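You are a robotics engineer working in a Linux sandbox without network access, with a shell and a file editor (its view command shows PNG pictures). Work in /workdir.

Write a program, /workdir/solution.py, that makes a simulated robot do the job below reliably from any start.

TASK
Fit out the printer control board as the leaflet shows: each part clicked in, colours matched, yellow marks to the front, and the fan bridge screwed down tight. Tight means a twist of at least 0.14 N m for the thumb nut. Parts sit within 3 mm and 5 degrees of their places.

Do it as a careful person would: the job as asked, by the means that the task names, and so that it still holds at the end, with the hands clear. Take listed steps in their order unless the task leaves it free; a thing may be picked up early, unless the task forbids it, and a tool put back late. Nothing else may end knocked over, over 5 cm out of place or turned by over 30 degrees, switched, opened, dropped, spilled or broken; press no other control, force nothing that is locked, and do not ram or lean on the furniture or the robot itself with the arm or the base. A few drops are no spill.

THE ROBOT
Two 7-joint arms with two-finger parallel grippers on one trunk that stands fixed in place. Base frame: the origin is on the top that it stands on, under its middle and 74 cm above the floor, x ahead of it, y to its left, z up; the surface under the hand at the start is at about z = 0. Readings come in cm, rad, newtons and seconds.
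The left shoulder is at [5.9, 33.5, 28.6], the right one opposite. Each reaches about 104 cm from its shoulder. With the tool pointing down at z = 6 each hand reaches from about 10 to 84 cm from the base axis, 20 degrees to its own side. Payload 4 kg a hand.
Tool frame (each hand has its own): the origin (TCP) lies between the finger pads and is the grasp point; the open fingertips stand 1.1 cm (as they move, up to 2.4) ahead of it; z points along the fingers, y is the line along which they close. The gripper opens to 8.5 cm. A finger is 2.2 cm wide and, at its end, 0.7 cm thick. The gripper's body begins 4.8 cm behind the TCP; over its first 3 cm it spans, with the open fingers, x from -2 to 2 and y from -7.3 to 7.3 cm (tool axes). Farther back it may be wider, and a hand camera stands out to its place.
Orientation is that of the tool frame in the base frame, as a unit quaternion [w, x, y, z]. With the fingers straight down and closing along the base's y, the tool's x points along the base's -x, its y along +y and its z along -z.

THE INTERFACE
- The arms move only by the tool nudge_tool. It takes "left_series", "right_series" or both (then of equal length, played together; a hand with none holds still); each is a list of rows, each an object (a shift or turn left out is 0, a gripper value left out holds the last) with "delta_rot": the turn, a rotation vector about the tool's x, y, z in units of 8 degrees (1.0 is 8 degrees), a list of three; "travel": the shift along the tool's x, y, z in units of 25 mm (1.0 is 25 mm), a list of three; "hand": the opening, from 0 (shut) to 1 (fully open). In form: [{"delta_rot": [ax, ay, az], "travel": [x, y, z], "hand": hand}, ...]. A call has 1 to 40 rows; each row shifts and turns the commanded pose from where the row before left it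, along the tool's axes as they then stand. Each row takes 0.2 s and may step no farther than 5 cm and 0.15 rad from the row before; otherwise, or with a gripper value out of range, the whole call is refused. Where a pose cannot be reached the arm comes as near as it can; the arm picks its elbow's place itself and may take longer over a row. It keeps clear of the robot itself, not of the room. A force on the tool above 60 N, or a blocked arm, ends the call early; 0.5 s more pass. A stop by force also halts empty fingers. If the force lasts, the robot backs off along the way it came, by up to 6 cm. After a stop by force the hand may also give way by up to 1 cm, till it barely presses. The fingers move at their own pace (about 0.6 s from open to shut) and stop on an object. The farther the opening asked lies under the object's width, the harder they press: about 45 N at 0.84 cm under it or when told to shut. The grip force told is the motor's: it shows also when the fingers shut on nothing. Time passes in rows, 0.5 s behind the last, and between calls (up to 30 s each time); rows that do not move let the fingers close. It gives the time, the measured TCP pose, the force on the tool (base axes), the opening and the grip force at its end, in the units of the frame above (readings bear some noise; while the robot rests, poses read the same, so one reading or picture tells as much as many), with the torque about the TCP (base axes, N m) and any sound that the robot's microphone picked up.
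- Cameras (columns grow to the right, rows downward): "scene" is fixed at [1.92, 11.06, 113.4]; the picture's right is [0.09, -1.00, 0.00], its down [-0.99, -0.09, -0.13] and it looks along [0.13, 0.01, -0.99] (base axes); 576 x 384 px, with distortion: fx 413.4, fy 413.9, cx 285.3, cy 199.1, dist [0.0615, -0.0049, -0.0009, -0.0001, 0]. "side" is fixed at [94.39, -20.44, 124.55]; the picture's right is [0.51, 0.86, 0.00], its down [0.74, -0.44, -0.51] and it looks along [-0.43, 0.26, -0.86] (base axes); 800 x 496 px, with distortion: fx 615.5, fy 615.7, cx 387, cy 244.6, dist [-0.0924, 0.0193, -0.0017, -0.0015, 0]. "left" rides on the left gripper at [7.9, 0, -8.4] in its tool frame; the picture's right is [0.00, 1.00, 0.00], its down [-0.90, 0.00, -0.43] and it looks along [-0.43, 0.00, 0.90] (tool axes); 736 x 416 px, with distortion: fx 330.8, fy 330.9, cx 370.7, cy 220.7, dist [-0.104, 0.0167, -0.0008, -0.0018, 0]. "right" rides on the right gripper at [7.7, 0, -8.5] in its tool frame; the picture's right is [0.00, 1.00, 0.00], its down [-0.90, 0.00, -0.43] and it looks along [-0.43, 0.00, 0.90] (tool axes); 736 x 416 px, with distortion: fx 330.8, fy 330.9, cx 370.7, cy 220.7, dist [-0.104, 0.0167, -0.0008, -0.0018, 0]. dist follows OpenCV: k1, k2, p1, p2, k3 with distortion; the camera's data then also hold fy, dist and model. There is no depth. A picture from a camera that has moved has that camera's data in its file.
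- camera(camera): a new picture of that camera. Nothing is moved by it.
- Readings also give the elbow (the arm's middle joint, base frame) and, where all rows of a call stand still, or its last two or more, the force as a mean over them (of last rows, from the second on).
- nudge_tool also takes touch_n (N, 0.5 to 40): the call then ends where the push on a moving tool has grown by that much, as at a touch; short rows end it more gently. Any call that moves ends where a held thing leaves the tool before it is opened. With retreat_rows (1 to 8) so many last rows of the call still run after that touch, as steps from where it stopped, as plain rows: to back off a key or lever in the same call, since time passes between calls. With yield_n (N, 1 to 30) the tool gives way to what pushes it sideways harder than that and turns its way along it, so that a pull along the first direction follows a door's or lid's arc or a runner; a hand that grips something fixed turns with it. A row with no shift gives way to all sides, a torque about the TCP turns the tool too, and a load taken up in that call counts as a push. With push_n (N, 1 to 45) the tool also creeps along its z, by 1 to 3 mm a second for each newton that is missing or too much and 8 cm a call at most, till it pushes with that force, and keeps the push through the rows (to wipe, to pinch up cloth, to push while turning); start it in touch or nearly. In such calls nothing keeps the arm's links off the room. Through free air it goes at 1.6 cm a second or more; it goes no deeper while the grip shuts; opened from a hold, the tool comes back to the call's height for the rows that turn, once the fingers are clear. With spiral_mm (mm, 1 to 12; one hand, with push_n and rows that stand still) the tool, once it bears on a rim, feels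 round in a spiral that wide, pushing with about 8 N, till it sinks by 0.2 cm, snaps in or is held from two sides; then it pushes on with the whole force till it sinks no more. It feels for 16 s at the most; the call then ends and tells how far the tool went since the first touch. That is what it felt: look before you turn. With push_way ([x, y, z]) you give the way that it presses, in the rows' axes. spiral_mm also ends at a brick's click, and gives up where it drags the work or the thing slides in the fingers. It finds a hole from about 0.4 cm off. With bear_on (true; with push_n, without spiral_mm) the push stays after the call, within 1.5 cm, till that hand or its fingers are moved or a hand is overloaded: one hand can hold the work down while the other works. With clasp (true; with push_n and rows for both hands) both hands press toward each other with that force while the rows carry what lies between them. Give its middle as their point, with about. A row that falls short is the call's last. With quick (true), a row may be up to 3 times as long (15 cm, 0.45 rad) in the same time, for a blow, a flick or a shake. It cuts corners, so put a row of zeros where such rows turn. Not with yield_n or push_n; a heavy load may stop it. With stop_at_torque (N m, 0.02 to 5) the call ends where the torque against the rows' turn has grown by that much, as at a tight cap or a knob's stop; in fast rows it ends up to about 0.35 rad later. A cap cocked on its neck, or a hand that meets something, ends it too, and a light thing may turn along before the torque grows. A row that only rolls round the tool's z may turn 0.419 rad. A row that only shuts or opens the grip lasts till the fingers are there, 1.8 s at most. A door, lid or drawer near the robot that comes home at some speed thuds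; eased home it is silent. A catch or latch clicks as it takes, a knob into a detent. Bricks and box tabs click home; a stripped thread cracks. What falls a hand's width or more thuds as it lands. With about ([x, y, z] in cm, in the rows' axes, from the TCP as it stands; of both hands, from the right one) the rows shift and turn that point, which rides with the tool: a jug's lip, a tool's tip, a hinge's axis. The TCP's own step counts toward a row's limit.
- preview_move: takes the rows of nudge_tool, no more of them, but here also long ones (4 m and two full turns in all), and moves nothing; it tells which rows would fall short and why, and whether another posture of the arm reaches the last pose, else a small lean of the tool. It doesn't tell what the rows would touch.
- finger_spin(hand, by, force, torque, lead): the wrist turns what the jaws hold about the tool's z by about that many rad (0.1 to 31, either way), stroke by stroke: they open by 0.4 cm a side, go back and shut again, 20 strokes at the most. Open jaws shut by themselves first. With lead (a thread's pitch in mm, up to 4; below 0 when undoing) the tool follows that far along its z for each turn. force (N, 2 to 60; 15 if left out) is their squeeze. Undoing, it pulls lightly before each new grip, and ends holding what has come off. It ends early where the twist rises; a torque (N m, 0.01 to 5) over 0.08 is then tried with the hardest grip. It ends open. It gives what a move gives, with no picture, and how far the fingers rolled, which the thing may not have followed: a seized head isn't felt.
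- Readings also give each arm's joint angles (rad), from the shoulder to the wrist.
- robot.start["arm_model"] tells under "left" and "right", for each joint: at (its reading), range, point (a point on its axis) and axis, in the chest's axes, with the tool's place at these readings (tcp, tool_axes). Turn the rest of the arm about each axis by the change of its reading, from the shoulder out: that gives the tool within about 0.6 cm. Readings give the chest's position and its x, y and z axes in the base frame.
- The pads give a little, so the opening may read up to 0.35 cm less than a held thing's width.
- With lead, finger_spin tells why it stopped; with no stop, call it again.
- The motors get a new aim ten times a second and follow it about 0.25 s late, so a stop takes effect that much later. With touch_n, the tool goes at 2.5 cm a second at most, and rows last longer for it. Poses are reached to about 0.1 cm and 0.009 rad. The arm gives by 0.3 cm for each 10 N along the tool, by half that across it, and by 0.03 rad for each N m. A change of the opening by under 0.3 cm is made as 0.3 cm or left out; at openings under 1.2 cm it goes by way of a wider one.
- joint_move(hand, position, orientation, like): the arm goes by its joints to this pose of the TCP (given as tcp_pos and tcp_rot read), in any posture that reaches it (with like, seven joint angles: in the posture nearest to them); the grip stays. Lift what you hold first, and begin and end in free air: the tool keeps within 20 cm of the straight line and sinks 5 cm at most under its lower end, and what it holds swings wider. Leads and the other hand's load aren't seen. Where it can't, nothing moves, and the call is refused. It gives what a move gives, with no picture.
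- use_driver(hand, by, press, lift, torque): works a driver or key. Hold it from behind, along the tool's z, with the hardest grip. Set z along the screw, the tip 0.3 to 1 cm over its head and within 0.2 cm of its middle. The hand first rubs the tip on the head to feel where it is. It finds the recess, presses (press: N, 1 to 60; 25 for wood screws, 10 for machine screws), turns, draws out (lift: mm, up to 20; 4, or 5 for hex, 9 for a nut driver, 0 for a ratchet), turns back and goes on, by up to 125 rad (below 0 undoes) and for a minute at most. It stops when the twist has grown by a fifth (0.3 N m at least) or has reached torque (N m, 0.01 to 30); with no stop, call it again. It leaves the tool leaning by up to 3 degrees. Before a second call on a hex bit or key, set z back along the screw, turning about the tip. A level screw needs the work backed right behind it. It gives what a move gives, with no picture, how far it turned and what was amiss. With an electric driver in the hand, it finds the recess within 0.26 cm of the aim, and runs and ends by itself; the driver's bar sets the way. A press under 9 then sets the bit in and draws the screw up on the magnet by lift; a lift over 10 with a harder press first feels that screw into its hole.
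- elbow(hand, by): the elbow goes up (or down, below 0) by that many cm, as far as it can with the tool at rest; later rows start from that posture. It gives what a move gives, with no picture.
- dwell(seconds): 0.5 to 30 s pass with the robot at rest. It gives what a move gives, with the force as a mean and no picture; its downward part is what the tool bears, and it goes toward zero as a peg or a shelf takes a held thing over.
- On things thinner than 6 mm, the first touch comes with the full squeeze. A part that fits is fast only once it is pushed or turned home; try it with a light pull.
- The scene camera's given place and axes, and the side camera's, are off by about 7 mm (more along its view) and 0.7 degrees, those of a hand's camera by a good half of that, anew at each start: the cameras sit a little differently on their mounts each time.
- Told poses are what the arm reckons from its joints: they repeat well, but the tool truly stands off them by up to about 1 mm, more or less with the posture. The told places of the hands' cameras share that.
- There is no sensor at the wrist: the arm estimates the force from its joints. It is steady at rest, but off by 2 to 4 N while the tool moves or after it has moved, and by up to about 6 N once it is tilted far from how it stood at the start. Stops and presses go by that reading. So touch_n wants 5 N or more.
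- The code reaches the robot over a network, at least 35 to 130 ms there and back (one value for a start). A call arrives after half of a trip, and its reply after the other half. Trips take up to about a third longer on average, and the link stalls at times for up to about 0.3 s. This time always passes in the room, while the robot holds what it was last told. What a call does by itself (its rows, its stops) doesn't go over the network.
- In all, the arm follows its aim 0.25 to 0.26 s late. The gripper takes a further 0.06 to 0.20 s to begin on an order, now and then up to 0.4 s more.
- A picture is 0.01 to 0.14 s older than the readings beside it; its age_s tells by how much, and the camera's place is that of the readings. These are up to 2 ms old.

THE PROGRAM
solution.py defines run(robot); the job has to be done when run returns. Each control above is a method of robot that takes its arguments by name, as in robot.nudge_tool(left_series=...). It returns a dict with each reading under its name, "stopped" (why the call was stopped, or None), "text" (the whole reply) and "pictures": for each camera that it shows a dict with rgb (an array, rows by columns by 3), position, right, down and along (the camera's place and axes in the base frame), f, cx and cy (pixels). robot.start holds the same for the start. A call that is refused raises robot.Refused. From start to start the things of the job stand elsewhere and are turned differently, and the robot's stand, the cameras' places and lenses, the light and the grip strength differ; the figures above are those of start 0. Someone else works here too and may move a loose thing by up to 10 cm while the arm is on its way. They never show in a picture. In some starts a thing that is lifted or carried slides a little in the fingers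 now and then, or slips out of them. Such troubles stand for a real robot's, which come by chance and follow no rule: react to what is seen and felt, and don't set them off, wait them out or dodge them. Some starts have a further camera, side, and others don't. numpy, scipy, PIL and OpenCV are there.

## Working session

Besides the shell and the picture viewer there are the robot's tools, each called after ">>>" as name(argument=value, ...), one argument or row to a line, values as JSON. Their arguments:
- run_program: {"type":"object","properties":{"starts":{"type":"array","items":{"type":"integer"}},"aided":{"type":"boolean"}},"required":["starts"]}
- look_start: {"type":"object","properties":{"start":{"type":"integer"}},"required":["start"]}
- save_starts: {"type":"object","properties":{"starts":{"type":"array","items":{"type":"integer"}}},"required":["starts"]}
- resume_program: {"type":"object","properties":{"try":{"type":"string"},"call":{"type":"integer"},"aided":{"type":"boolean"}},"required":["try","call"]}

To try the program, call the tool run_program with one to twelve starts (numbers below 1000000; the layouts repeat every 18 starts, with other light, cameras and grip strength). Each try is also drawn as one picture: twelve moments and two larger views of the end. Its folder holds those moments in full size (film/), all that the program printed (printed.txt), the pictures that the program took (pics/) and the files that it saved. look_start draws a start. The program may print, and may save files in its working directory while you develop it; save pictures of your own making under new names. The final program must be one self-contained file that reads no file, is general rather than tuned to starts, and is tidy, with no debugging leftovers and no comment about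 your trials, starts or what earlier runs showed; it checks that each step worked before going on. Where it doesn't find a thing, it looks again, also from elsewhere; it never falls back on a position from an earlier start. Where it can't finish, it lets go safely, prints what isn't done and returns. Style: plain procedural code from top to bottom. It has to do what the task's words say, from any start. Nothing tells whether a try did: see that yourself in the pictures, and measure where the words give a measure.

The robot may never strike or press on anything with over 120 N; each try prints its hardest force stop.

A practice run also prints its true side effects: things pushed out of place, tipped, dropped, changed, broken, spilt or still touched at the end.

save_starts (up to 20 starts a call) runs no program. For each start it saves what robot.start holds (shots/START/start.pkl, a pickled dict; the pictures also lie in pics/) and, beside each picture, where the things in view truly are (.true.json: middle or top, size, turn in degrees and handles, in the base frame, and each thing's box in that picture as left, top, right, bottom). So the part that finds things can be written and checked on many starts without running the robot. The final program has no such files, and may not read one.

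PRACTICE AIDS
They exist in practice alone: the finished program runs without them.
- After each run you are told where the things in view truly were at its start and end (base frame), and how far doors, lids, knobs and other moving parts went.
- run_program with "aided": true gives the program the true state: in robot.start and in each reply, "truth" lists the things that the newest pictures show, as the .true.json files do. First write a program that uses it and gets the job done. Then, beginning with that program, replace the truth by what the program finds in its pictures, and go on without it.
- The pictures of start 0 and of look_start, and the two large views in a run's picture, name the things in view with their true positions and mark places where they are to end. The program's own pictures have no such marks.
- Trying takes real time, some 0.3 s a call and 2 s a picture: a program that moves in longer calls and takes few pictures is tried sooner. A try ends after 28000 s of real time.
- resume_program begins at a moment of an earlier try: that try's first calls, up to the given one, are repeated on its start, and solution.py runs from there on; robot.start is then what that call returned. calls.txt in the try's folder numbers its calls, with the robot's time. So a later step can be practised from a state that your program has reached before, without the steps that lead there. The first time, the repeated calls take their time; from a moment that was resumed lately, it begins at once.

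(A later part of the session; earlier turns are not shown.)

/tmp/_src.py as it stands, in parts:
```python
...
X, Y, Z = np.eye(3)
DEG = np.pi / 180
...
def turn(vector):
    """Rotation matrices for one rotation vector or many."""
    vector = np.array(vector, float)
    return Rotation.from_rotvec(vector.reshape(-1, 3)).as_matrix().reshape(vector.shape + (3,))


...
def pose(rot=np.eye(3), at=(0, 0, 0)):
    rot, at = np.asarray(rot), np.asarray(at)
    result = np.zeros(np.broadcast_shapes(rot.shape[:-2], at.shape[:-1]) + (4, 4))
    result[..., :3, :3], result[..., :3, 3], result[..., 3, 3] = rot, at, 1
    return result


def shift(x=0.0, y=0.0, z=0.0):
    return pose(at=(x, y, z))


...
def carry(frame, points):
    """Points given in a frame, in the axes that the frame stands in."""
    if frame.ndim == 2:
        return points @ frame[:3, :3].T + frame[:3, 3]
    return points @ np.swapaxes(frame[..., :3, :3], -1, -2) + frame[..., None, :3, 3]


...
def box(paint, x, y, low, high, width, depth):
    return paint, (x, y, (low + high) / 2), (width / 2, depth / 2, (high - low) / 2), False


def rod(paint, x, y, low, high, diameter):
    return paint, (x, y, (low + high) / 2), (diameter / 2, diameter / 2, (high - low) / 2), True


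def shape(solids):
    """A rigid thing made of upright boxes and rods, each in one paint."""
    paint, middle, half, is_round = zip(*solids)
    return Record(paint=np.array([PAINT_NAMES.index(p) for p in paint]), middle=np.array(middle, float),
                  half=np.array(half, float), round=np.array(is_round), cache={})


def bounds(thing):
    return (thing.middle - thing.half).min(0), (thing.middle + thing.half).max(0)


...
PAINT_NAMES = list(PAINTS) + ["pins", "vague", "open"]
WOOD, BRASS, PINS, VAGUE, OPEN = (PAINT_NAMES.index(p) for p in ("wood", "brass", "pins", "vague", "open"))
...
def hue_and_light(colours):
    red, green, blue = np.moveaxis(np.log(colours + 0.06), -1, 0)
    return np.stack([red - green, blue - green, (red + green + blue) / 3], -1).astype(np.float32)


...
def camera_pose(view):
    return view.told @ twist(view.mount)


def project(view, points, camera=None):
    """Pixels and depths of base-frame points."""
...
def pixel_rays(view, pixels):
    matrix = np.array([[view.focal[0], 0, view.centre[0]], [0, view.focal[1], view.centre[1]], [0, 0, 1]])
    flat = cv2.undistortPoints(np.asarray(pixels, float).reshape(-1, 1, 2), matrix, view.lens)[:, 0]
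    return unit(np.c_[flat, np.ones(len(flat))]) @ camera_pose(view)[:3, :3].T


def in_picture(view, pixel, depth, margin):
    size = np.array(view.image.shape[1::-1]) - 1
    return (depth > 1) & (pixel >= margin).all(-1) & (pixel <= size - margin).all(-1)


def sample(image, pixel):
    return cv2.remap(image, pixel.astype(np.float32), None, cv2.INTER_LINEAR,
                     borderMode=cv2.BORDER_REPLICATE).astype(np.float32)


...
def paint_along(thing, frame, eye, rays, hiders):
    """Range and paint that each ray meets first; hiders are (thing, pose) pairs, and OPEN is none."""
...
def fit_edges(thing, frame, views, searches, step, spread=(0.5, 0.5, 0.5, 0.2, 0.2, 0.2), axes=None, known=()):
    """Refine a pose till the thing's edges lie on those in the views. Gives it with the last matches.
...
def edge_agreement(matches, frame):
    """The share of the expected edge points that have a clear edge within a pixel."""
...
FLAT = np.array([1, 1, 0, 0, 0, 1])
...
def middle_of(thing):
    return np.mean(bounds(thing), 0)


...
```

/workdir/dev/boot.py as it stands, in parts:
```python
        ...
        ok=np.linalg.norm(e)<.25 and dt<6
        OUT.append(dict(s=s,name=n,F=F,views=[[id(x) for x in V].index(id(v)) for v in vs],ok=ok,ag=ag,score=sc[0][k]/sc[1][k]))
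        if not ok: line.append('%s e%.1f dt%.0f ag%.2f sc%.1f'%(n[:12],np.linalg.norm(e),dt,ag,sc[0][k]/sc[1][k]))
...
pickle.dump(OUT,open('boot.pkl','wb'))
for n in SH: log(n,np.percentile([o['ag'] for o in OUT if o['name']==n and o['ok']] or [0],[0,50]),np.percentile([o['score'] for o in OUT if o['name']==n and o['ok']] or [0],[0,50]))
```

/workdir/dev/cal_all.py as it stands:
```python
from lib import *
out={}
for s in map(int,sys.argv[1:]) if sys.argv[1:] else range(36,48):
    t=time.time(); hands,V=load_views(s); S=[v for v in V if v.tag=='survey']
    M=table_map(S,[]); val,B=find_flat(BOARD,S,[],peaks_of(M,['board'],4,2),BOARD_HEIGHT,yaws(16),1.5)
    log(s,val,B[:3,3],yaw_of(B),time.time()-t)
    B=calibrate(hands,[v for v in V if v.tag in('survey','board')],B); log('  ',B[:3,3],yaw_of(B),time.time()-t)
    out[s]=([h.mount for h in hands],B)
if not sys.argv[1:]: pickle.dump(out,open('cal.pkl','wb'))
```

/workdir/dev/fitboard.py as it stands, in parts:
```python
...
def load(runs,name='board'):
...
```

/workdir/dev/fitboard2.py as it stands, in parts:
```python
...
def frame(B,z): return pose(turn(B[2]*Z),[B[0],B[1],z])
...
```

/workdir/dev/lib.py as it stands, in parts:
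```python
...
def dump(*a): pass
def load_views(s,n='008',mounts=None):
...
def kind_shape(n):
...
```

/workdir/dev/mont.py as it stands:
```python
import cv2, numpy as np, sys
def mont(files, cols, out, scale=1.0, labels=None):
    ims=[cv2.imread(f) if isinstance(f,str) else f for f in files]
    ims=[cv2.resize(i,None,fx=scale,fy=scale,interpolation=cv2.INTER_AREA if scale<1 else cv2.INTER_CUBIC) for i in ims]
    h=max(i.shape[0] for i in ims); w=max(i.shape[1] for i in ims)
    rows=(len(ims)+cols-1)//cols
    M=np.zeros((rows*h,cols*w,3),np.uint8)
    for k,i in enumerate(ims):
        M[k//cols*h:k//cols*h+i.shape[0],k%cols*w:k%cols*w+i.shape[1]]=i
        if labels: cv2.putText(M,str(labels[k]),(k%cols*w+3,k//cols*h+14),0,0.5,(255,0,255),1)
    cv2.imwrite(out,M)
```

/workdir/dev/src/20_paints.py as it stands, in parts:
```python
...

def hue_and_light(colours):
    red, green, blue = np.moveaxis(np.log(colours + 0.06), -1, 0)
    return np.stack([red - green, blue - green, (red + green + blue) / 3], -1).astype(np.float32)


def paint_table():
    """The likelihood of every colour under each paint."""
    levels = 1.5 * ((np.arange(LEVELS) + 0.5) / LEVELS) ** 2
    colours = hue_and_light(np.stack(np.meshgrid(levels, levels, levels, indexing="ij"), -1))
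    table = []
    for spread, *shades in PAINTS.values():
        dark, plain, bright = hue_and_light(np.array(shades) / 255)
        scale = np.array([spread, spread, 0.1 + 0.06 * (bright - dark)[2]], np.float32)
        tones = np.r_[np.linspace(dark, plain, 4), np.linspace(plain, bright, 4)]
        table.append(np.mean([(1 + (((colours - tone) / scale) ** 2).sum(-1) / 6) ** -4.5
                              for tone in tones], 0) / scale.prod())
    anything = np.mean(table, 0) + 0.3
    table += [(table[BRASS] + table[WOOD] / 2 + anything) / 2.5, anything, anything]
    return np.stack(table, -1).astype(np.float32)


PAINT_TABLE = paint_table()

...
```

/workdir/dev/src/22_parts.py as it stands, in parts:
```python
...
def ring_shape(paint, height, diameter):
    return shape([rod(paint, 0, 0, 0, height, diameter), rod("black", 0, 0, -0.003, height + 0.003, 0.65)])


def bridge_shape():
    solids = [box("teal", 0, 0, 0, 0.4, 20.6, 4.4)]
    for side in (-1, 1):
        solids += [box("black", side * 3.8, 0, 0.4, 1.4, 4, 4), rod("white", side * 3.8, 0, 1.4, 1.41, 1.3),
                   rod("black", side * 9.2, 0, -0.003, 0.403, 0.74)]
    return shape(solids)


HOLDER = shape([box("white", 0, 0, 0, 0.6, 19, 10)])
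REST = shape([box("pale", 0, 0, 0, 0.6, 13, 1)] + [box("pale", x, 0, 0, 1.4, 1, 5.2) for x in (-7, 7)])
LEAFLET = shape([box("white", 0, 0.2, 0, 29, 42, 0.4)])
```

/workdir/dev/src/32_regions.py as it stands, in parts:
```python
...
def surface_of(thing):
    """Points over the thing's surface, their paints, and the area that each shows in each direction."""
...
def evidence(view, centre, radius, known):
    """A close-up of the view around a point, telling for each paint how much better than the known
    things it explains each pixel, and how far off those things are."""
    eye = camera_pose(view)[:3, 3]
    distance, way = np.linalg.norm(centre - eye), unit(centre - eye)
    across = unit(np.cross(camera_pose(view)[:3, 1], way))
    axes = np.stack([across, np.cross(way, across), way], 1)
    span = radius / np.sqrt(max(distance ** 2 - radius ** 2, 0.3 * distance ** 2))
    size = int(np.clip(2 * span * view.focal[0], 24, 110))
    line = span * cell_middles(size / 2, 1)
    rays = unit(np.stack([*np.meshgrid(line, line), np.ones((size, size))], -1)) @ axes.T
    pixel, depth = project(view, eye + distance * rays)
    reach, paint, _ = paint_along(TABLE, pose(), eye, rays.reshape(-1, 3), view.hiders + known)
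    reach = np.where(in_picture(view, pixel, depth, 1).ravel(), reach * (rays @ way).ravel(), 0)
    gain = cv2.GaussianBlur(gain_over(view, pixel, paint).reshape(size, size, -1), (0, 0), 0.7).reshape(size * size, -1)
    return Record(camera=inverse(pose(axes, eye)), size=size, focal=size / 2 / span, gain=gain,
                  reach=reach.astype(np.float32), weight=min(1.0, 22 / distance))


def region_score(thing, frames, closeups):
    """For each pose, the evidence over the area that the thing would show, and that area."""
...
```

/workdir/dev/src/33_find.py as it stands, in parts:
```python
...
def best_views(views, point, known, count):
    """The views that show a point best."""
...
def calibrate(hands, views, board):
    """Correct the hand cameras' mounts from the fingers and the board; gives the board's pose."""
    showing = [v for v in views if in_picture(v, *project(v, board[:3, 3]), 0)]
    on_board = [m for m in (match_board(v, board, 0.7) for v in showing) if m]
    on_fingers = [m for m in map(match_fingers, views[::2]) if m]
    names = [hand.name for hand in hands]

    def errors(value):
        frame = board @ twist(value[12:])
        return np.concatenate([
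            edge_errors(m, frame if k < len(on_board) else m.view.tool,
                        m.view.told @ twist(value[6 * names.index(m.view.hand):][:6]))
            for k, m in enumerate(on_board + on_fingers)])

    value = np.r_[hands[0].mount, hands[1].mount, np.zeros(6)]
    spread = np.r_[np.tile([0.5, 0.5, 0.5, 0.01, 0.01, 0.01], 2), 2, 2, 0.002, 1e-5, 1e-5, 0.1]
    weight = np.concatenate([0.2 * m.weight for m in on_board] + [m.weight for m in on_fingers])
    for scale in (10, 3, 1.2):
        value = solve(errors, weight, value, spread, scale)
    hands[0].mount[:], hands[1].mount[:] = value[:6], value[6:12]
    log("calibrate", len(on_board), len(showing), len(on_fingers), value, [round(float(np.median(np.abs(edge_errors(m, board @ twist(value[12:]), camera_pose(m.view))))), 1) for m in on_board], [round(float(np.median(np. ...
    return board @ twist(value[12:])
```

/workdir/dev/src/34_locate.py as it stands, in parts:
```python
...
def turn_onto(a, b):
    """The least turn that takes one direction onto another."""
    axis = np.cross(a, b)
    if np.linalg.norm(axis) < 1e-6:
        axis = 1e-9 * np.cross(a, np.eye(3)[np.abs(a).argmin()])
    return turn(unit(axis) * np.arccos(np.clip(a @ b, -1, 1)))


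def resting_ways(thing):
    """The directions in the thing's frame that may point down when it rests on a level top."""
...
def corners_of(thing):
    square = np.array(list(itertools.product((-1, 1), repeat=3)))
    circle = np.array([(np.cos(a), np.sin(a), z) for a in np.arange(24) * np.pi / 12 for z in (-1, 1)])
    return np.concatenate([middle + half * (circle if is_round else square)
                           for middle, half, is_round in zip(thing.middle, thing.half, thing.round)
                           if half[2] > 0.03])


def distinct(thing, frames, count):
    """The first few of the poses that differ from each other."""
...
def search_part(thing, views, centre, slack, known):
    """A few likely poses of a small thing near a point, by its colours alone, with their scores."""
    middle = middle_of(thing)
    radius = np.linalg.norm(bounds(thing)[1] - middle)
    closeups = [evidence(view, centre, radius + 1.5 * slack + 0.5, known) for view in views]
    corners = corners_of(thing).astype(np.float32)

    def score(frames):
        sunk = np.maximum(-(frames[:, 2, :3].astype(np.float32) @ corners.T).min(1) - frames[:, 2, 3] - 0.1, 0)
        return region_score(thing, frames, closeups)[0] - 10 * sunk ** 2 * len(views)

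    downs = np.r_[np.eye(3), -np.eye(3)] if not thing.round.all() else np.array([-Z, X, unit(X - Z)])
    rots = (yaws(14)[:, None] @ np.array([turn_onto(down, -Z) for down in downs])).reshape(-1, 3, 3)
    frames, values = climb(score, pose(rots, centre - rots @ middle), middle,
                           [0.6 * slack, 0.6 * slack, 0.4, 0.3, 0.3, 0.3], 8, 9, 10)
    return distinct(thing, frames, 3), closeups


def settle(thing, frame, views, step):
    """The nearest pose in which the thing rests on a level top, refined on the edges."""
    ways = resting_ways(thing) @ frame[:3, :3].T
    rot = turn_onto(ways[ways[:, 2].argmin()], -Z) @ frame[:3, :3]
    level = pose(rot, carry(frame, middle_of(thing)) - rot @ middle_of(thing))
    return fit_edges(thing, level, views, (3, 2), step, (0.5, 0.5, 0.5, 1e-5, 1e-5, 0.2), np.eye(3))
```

```bash
cd /workdir/dev; cat > src/21_models.py <<'E'


BOARD_HEIGHT = 1.6
SOCKET_TOP = 0.82
STUD_TOP = 4.75
DRIVER_PLACES = {"purple": -5.7, "red": -1.9, "blue": 1.9, "white": 5.7}


def board_shape():
    solids = [box("board", 0, 0, -0.16, 0, 21, 13), box("vague", 0, 0, -0.95, -0.16, 20, 12),
              box("grey", 0, 0, -BOARD_HEIGHT, -0.95, 23, 14.6), box("vague", 0, 0, -BOARD_HEIGHT, -0.952, 27.4, 2.4),
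              box("yellow", -1.4, -5.95, 0, 0.004, 4.6, 0.8),
              box("vague", 3.4, -4.8, 0, 1.0, 2.3, 1.06), box("vague", 7.8, -4.8, 0, 1.002, 1.52, 0.8),
              box("orange", 7.8, -4.8, 0, 1.0, 1.78, 1.06)]
    for colour, x in DRIVER_PLACES.items():
        solids += [box("black", x + side * 0.64, 3.8, 0, SOCKET_TOP, 0.48, 2.27) for side in (-1, 1)]
        solids += [box("white" if colour == "white" else "vague", x, 1.9, 0, 0.004, 2.0, 1.1),
                   rod("black", x, 5.8, 0, 0.71, 0.55), rod("white", x, 5.8, 0.71, 0.72, 0.55)]
    for side in (-1, 1):
        solids += [box("black", -1.4 + side * 0.762, -2.2, 0, SOCKET_TOP, 0.49, 4.03),
                   box("black", 3.0 + side * 0.505, -0.8, 0, SOCKET_TOP, 0.56, 1.48),
                   box("black", -7.2, -2.6 + side * 1.8, 0, SOCKET_TOP, 2.0, 0.65),
                   box("vague", -9.2, -2.6 + side * 1.8, 0, 0.004, 2.0, 1.1),
                   rod("vague", side * 9.2, 3.8, 0, STUD_TOP, 0.5), rod("vague", side * 12.7, 0, -0.95, -0.65, 0.95)]
    solids += [box("black", x, y, 0, 0.1, width, depth) for x, y, width, depth in (
        (-4.4, 0.2, 0.6, 0.5), (-4.4, -2.2, 0.8, 1.4), (6.2, 0.4, 1.0, 0.4), (7.8, -1.2, 1.2, 1.2))]
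    return shape(solids)


def holder_shape():
    solids = [box("white", 0, 0, 0, 0.58, 19, 10)] + [rod("white", x, 2.6, 0.58, 1.8, 0.5) for x in (-7.15, -2.38)]
    for x, width, depth, height in ((-7.15, 2.2, 0.82, 1.25), (-2.38, 2.2, 0.82, 1.25),
                                    (2.4, 2.58, 1.36, 1.46), (7.12, 2.0, 1.36, 1.46)):
        solids += [box("white", x, -2.6, 0.58, height, width, depth),
                   box("grey", x, -2.6, 0.58, height + 0.003, width - 0.42, depth - 0.42)]
    return shape(solids)


BOARD, HOLDER = board_shape(), holder_shape()
TABLE = shape([box("wood", 0, 0, -5, 0, 900, 900)])
REST = shape([box("pale", 0, 0, 0, 0.4, 13, 1.1)] + [box("pale", x, 0, 0, 1.38, 1, 5.2) for x in (-7, 7)])
LEAFLET = shape([box("paper", 0, 0.2, 0, 29, 42, 0.4)])
LEAFLET_FOOT = shape([box("paper", 0, 9.65, 0, 0.5, 42, 19.3)] +
                     [box("paper", 0, 10.5 + 0.3 * z, z, z + 4, 34, 15 - 0.6 * z) for z in (0, 4, 8, 12)])
LEAFLET_LEAN = pose(turn(-29.4 * DEG * X), (0, 0, 0.6))
E
python3 - <<'E'
p='/workdir/dev/src/22_parts.py'; s=open(p).read(); s=s[:s.index("\n\nHOLDER =")]; open(p,'w').write(s)
p='/workdir/dev/src/19_table.py'; s=open(p).read(); s=s.replace('}\n','    "paper": (0.1, (100, 100, 90), (170, 165, 155), (230, 225, 215)),\n}\n'); open(p,'w').write(s)
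E
sed -i 's/2, 2, 0.002, 1e-5/2, 2, 0.2, 1e-5/' src/33_find.py; python3 cal_all.py 2>&1 | grep '^   ' | tr '\n' ' '; sed -i 's/2, 2, 0.2, 1e-5/2, 2, 0.002, 1e-5/' src/33_find.py
```

```text
   [35.344 14.071  1.646] -90.03 12.93    [25.262 19.001  1.613] -90.06 10.63    [35.253 13.96   1.655] -89.94 10.93    [35.289 -6.04   1.662] -89.98 11.75    [30.275 18.87   1.679] -89.87 10.83    [35.349  3.964  1.649] -89.99 11.20    [35.35  14.03   1.582] -90.05 10.59    [35.267  3.98   1.658] -89.96 10.54    [35.358  3.989  1.637] -90.04 5.51    [35.287  4.029  1.642] -90.02 9.50    [35.317  4.05   1.656] -89.98 10.15    [35.236 -5.932  1.652] -90.01 7.70 
```

```bash
cd /workdir/dev; sed -i 's/2, 2, 0.002, 1e-5/2, 2, 0.004, 1e-5/' src/33_find.py; (python3 cal_all.py > /dev/null; python3 boot.py | head -12 | cut -c1-250); cat > colours.py <<'E'
from lib import *
CAL=pickle.load(open('cal.pkl','rb')); TR=pickle.load(open('truth.pkl','rb')); OUT=pickle.load(open('boot.pkl','rb'))
P={k:[] for k in range(len(PAINT_NAMES))}; rng=np.random.default_rng(0); SH={}
for s in range(36,48):
    V=load_views(s,mounts=CAL[s][0])[1]; items=[(BOARD,CAL[s][1],True)]
    for t in TR[s%18]:
        F=pose(turn(t['yaw']*DEG*Z),t['centre'][:2]+[0])
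        if 'holder' in t['name']: items.append((HOLDER,F,True))
        if 'rest' in t['name']: items.append((REST,F,True))
        if 'leaflet' in t['name']: items.append((LEAFLET,F@shift(y=-9.65)@LEAFLET_LEAN,True))
    for o in OUT:
        if o['s']==s: items.append((SH.setdefault(o['name'],kind_shape(o['name'])),o['F'],o['ag']>.4))
    known=[i[:2] for i in items]
    for th,F,ok in items:
        if not ok: continue
        c=carry(F,middle_of(th)); r=np.linalg.norm(bounds(th)[1]-middle_of(th)); big=r>5
        for v in best_views(V,c,[],4):
            px,d=project(v,c); w=330/d*(r+.7); n=int(min(2*w,90))
            g=np.stack(np.meshgrid(np.linspace(-w,w,n),np.linspace(-w,w,n)),-1)+px
            inside=in_picture(v,g,np.full((n,n),9),2); g=np.clip(g,0,[735,415])
            _,pt,own=paint_along(th,F,camera_pose(v)[:3,3],pixel_rays(v,g),v.hiders+known+[(TABLE,pose())])
            pt=pt.reshape(n,n).astype(np.uint8); own=own.reshape(n,n); k=np.ones((3,3)); pure=(cv2.erode(pt,k)==cv2.dilate(pt,k))&inside
            col=sample(v.image,g)*v.gain
            for p in np.unique(pt):
                m=pure&(pt==p)&(own|((p==WOOD)&(not big)))
                if m.sum()>3: x=col[m]; P[p].append(x[rng.integers(len(x),size=min(len(x),60 if not big else 150))])
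P={PAINT_NAMES[k]:np.concatenate(v) for k,v in P.items() if v}; pickle.dump(P,open('colours.pkl','wb'))
ims=[]
for k,x in P.items():
    f=hue_and_light(x); im=np.full((260,520,3),128,np.uint8); x=x[:6000]; f=f[rng.permutation(len(f))[:5000]]; cc=np.exp(np.c_[f[:,0],0*f[:,0],f[:,1]]+(f[:,2]-(f[:,0]+f[:,1])/3)[:,None])-.06
    for j in (0,1):
        im[:,130+260*j]=100
        im[np.clip(30-f[:,2]*85,0,259).astype(int),np.clip(130+f[:,j]*75,0,259).astype(int)+260*j]=(np.clip(cc[:,::-1],0,1)*255)
    ims.append(im)
mont(ims,4,'/workdir/viz/a.png',.8,list(P))
E
python3 colours.py
```

```text
36 18.34 white steppe e0.3 dt8 ag0.36 sc1.0; processor mo e0.2 dt8 ag0.52 sc1.0
37 17.23 
38 15.27 processor mo e0.1 dt12 ag0.78 sc1.8; orange termi e0.3 dt2 ag0.55 sc2.3
39 11.42 thumb nut e0.2 dt61 ag0.18 sc1.7
40 14.87 processor mo e0.0 dt10 ag0.72 sc1.7; black relay e0.1 dt80 ag0.46 sc1.6
41 13.11 processor mo e0.1 dt7 ag0.77 sc1.7
42 14.69 processor mo e0.3 dt1 ag0.76 sc1.8; green termin e0.4 dt72 ag0.27 sc1.5
43 12.74 
44 13.02 purple stepp e0.5 dt1 ag0.64 sc0.2; blue stepper e0.4 dt12 ag0.50 sc0.0; red fuse e0.3 dt2 ag0.37 sc0.6; green termin e0.1 dt49 ag0.68 sc1.5; thumb nut e0.4 dt81 ag0.44 sc0.7; thumb nut e0.1 dt79 ag0.47 sc1.4
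45 13.91 white steppe e0.6 dt3 ag0.37 sc1.3; thumb nut e0.4 dt83 ag0.22 sc-0.3
46 14.02 thumb nut e0.1 dt10 ag0.29 sc1.1
47 15.24 
```

View /workdir/viz/a.png

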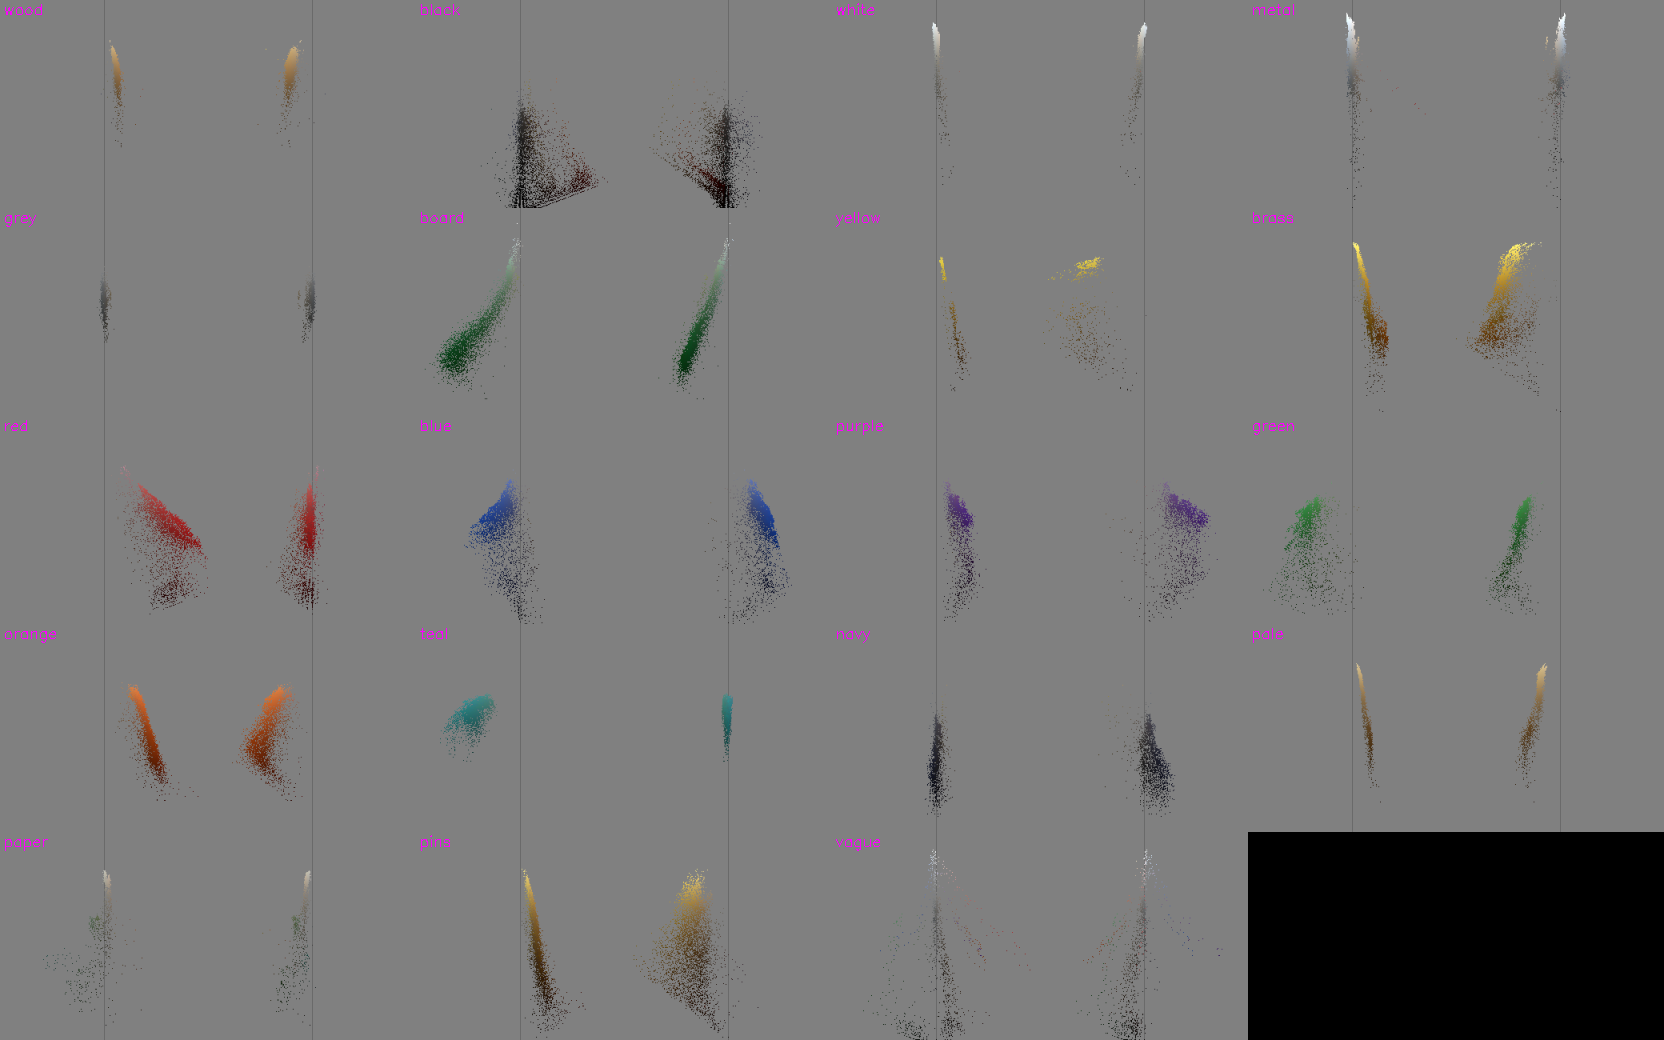

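```bash
cd /workdir/dev; cat > tones.py <<'E'
from lib import *
P=pickle.load(open('colours.pkl','rb')); P.pop('vague',None); P.pop('open',None)
if 'hole' not in P:
    f=hue_and_light(P['black']); P['hole']=P['black'][(f[:,0]>.25)|(np.arange(len(f))%6==0)]; P['black']=P['black'][f[:,0]<.4]
f=hue_and_light(P['paper']); P['paper']=P['paper'][(f[:,0]>-.08)&(f[:,2]>-1.2)]
order=[k for k in P if k!='pins']+['pins']
out='''

# ---------------------------------------------------------------- what things look like

# Each paint in four tones from shade to glare: red, green, blue and its two spreads in hue (per cent).
PAINTS = {
'''
for k in order:
    x=P[k]; f=hue_and_light(x); lo,hi=np.percentile(f[:,2],[1.5 if k in('wood','board','grey','paper') else 3,99]); tones=[]
    levels=[lo,(lo+np.median(f[:,2]))/2,np.percentile(f[:,2],60),hi]
    if k=='yellow': levels=[-1.6,-1.15,-.45,-.3]
    for w in levels:
        near=f[np.argsort(np.abs(f[:,2]-w))[:max(60,len(f)//25)]]; u,v=np.median(near[:,:2],0)
        sd=np.maximum((np.percentile(near[:,:2],90,0)-np.percentile(near[:,:2],10,0))/2.56*1.1,.03 if k in('wood','pale') else .05)
        c=np.exp(np.array([u,0,v])+w-(u+v)/3)-.06
        tones.append(tuple(int(round(a)) for a in np.r_[np.maximum(c,0)*255,sd*100]))
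    out+='    "%s": (%s),\n'%(k,', '.join(map(str,tones)))
open('src/19_table.py','w').write(out+'}\n'); print(out)
E
python3 tones.py | tail -n 20; python3 - <<'E'
p='/workdir/dev/src/20_paints.py'; s=open(p).read()
a=s.index("def paint_table"); b=s.index("PAINT_TABLE = ")
s='''PAINT_NAMES = list(PAINTS) + ["vague", "open"]
WOOD, PINS, VAGUE, OPEN = (PAINT_NAMES.index(p) for p in ("wood", "pins", "vague", "open"))
PAINT_COLOURS = np.array([tones[2][:3] for tones in PAINTS.values()] + [(128, 128, 128)] * 2) / 255
LEVELS = 56


'''+s[s.index("def hue_and_light"):a]+'''def paint_table():
    """The likelihood of every colour under each paint."""
    levels = 1.5 * ((np.arange(LEVELS) + 0.5) / LEVELS) ** 2
    colours = hue_and_light(np.stack(np.meshgrid(levels, levels, levels, indexing="ij"), -1)).T.copy()
    table = []
    for tones in np.array(list(PAINTS.values())):
        stops = np.c_[hue_and_light(tones[:, :3] / 255), tones[:, 3:] / 100]
        stops = np.c_[stops, np.full(4, 0.06 + 0.05 * np.ptp(stops[:, 2]))].astype(np.float32)
        total = 0
        for tone in np.concatenate([np.linspace(a, b, 4) for a, b in zip(stops, stops[1:])]):
            near = 1 / (1 + sum(((colours[k] - tone[k]) / tone[3 + k]) ** 2 for k in range(3)) / 5)
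            total = total + (near * near) ** 2 / tone[3:].prod() / 12
        table.append(total.T)
    return np.stack(table + [np.mean(table, 0) + 1] * 2, -1).astype(np.float32)


'''+s[b:]
open(p,'w').write(s)
p='/workdir/dev/src/22_parts.py'; s=open(p).read()
s=s.replace('rod("black", 0, 0, -0.003','rod("hole", 0, 0, -0.003').replace('rod("black", side * 9.2','rod("hole", side * 9.2')
open(p,'w').write(s)
p='/workdir/dev/src/34_locate.py'; s=open(p).read()
s=s[:s.index("def settle")]+'''def settled(thing, frame, known):
    """The pose close by in which the thing rests on the level top under it, or None."""
    ways, middle = resting_ways(thing) @ frame[:3, :3].T, middle_of(thing)
    rot = turn_onto(ways[ways[:, 2].argmin()], -Z) @ frame[:3, :3]
    level = pose(rot, carry(frame, middle) - rot @ middle)
    above = carry(frame, middle) + 0.5 * Z
    top = above[2] - paint_along(TABLE, pose(), above, -Z[None], known)[0][0]
    drop = carry(level, corners_of(thing))[:, 2].min() - top
    return shift(z=-drop) @ level if abs(drop) < 0.6 else None


def judge(thing, frame, matches, closeups):
    """How well a pose fits: its colours, for each unit of the area that the thing usually shows, and its edges."""
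    usual = surface_of(thing)[2].sum(1).mean() * sum(c.weight * c.share for c in closeups)
    colours, edges = region_score(thing, frame[None], closeups)[0][0] / (usual + 1e-6), edge_agreement(matches, frame)
    return Record(frame=frame, matches=matches, colours=colours, edges=edges, value=colours + 1.5 * edges,
                  amount=colours * surface_of(thing)[2].sum(1).mean())


def polish(thing, frame, views, closeups, known):
    """The better of the free and the resting fit from a pose."""
    step = np.linalg.norm(np.subtract(*bounds(thing))) / 45 + 0.04
    free = judge(thing, *fit_edges(thing, frame, views, (4, 2, 2), step, known=known), closeups)
    level = settled(thing, free.frame, known)
    if level is None:
        return free
    resting = judge(thing, *fit_edges(thing, level, views, (4, 2, 2), step, FLAT * 0.5 + 1e-5, np.eye(3), known), closeups)
    resting.value += 0.2
    return max(free, resting, key=lambda fit: fit.value)


def half_turned(thing, frame):
    return frame @ pose(turn(np.pi * Z))


def locate_part(thing, views, centre, slack, known):
    """The best fit of a small thing near a point."""
    guesses, closeups = search_part(thing, views, centre, slack, known)
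    best = max((polish(thing, guess, views, closeups, known) for guess in guesses), key=lambda fit: fit.value)
    return max(best, polish(thing, half_turned(thing, best.frame), views, closeups, known), key=lambda fit: fit.value)
'''
s=s.replace("    return distinct(thing, frames, 3), closeups","    return distinct(thing, frames[values > values[0] - 0.2 * abs(values[0]) - 0.1], 3), closeups")
open(p,'w').write(s)
p='/workdir/dev/src/32_regions.py'; s=open(p).read()
s=s.replace("weight=min(1.0, 22 / distance))","weight=min(1.0, 22 / distance) ** 2,\n                  share=(reach.reshape(size, size)[size // 3:-size // 3, size // 3:-size // 3] > distance - radius).mean())")
open(p,'w').write(s)
E
sed -i 's/        if .fan. in n:/        if "fan" in n: continue\n        if 0:/; s/        else: hyp,cl=.*/        fit=locate_part(th,vs,c,.7,known); F,m=fit.frame,fit.matches/; /fits=\[fit_edges/d; /sc=region_score/d; s/sc\[0\]\[k\]\/sc\[1\]\[k\]/fit.colours/g; s/^for n in SH: /for n in list(SH)[:1]+list(SH)[2:]: /' boot.py; cp boot.pkl boot0.pkl; python3 boot.py | cut -c1-300
```

```text
    "wood": ((98, 74, 45, 3, 6), (130, 101, 65, 3, 5), (174, 140, 95, 3, 3), (197, 168, 120, 3, 3)),
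    "black": ((2, 1, 1, 16, 6), (12, 10, 8, 16, 16), (31, 27, 25, 10, 15), (72, 66, 61, 9, 21)),
    "white": ((94, 89, 80, 5, 5), (140, 137, 128, 5, 5), (208, 211, 207, 5, 5), (230, 238, 239, 5, 5)),
    "metal": ((75, 72, 68, 7, 10), (113, 113, 112, 5, 5), (186, 186, 184, 5, 5), (247, 262, 277, 5, 5)),
    "grey": ((49, 47, 44, 5, 5), (62, 62, 60, 5, 5), (83, 84, 85, 5, 5), (119, 119, 119, 5, 5)),
    "board": ((4, 41, 11, 15, 7), (10, 58, 22, 17, 7), (32, 77, 41, 14, 7), (164, 188, 174, 6, 5)),
    "yellow": ((76, 49, 8, 8, 31), (117, 86, 24, 5, 26), (222, 198, 70, 5, 11), (248, 224, 92, 5, 6)),
    "brass": ((73, 40, 3, 9, 28), (104, 71, 15, 9, 22), (177, 135, 43, 5, 10), (261, 242, 112, 5, 11)),
    "red": ((41, 3, 2, 21, 11), (83, 16, 12, 34, 16), (145, 41, 39, 19, 7), (202, 104, 101, 15, 7)),
    "blue": ((5, 8, 30, 18, 19), (18, 28, 63, 31, 27), (45, 68, 131, 15, 12), (92, 111, 172, 6, 7)),
    "purple": ((14, 4, 16, 13, 20), (37, 17, 47, 11, 29), (77, 49, 110, 8, 17), (117, 93, 140, 5, 9)),
    "green": ((9, 32, 4, 36, 18), (21, 63, 22, 33, 9), (49, 119, 56, 11, 6), (71, 142, 78, 7, 5)),
    "orange": ((80, 23, 3, 9, 15), (116, 43, 9, 6, 13), (169, 80, 33, 5, 15), (215, 124, 67, 5, 6)),
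    "teal": ((27, 82, 81, 23, 5), (34, 99, 99, 18, 5), (50, 120, 118, 10, 5), (68, 138, 136, 7, 5)),
    "navy": ((11, 11, 17, 9, 14), (19, 20, 28, 5, 15), (38, 37, 45, 6, 12), (79, 78, 85, 5, 20)),
    "pale": ((72, 49, 21, 3, 6), (111, 87, 54, 3, 6), (185, 159, 111, 3, 3), (211, 189, 139, 3, 3)),
    "paper": ((71, 68, 56, 8, 6), (112, 105, 92, 6, 5), (175, 164, 148, 5, 5), (194, 189, 178, 5, 5)),
    "hole": ((6, 0, 0, 19, 5), (17, 3, 1, 33, 11), (41, 9, 1, 37, 25), (63, 55, 51, 17, 20)),
    "pins": ((29, 13, 2, 15, 17), (56, 36, 13, 6, 25), (118, 88, 42, 5, 18), (218, 190, 107, 5, 9)),

36 21.36 
37 19.99 
38 19.20 
39 22.32 
40 18.21 black relay e0.1 dt79 ag0.46 sc2.0
41 20.04 blue fuse e0.6 dt32 ag0.69 sc2.1
42 17.30 
43 18.53 
44 15.21 thumb nut e0.4 dt90 ag0.45 sc1.6
45 23.24 white steppe e0.5 dt21 ag0.35 sc1.1
46 19.39 thumb nut e0.1 dt10 ag0.28 sc1.3
47 24.09 
orange spacer [0.542 0.746] [1.529 2.128]
purple stepper driver [0.368 0.683] [1.614 2.558]
red stepper driver [0.558 0.732] [1.874 2.515]
blue stepper driver [0.63  0.734] [1.37  2.391]
white stepper driver [0.539 0.714] [1.572 2.084]
processor module [0.481 0.78 ] [1.687 2.215]
black relay [0.751 0.858] [1.748 2.57 ]
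red fuse [0.631 0.766] [2.799 3.728]
blue fuse [0.596 0.847] [2.27  3.569]
green terminal block [0.518 0.726] [2.507 3.087]
orange terminal block [0.319 0.504] [2.762 3.242]
thumb nut [0.279 0.38 ] [1.467 2.393]
```

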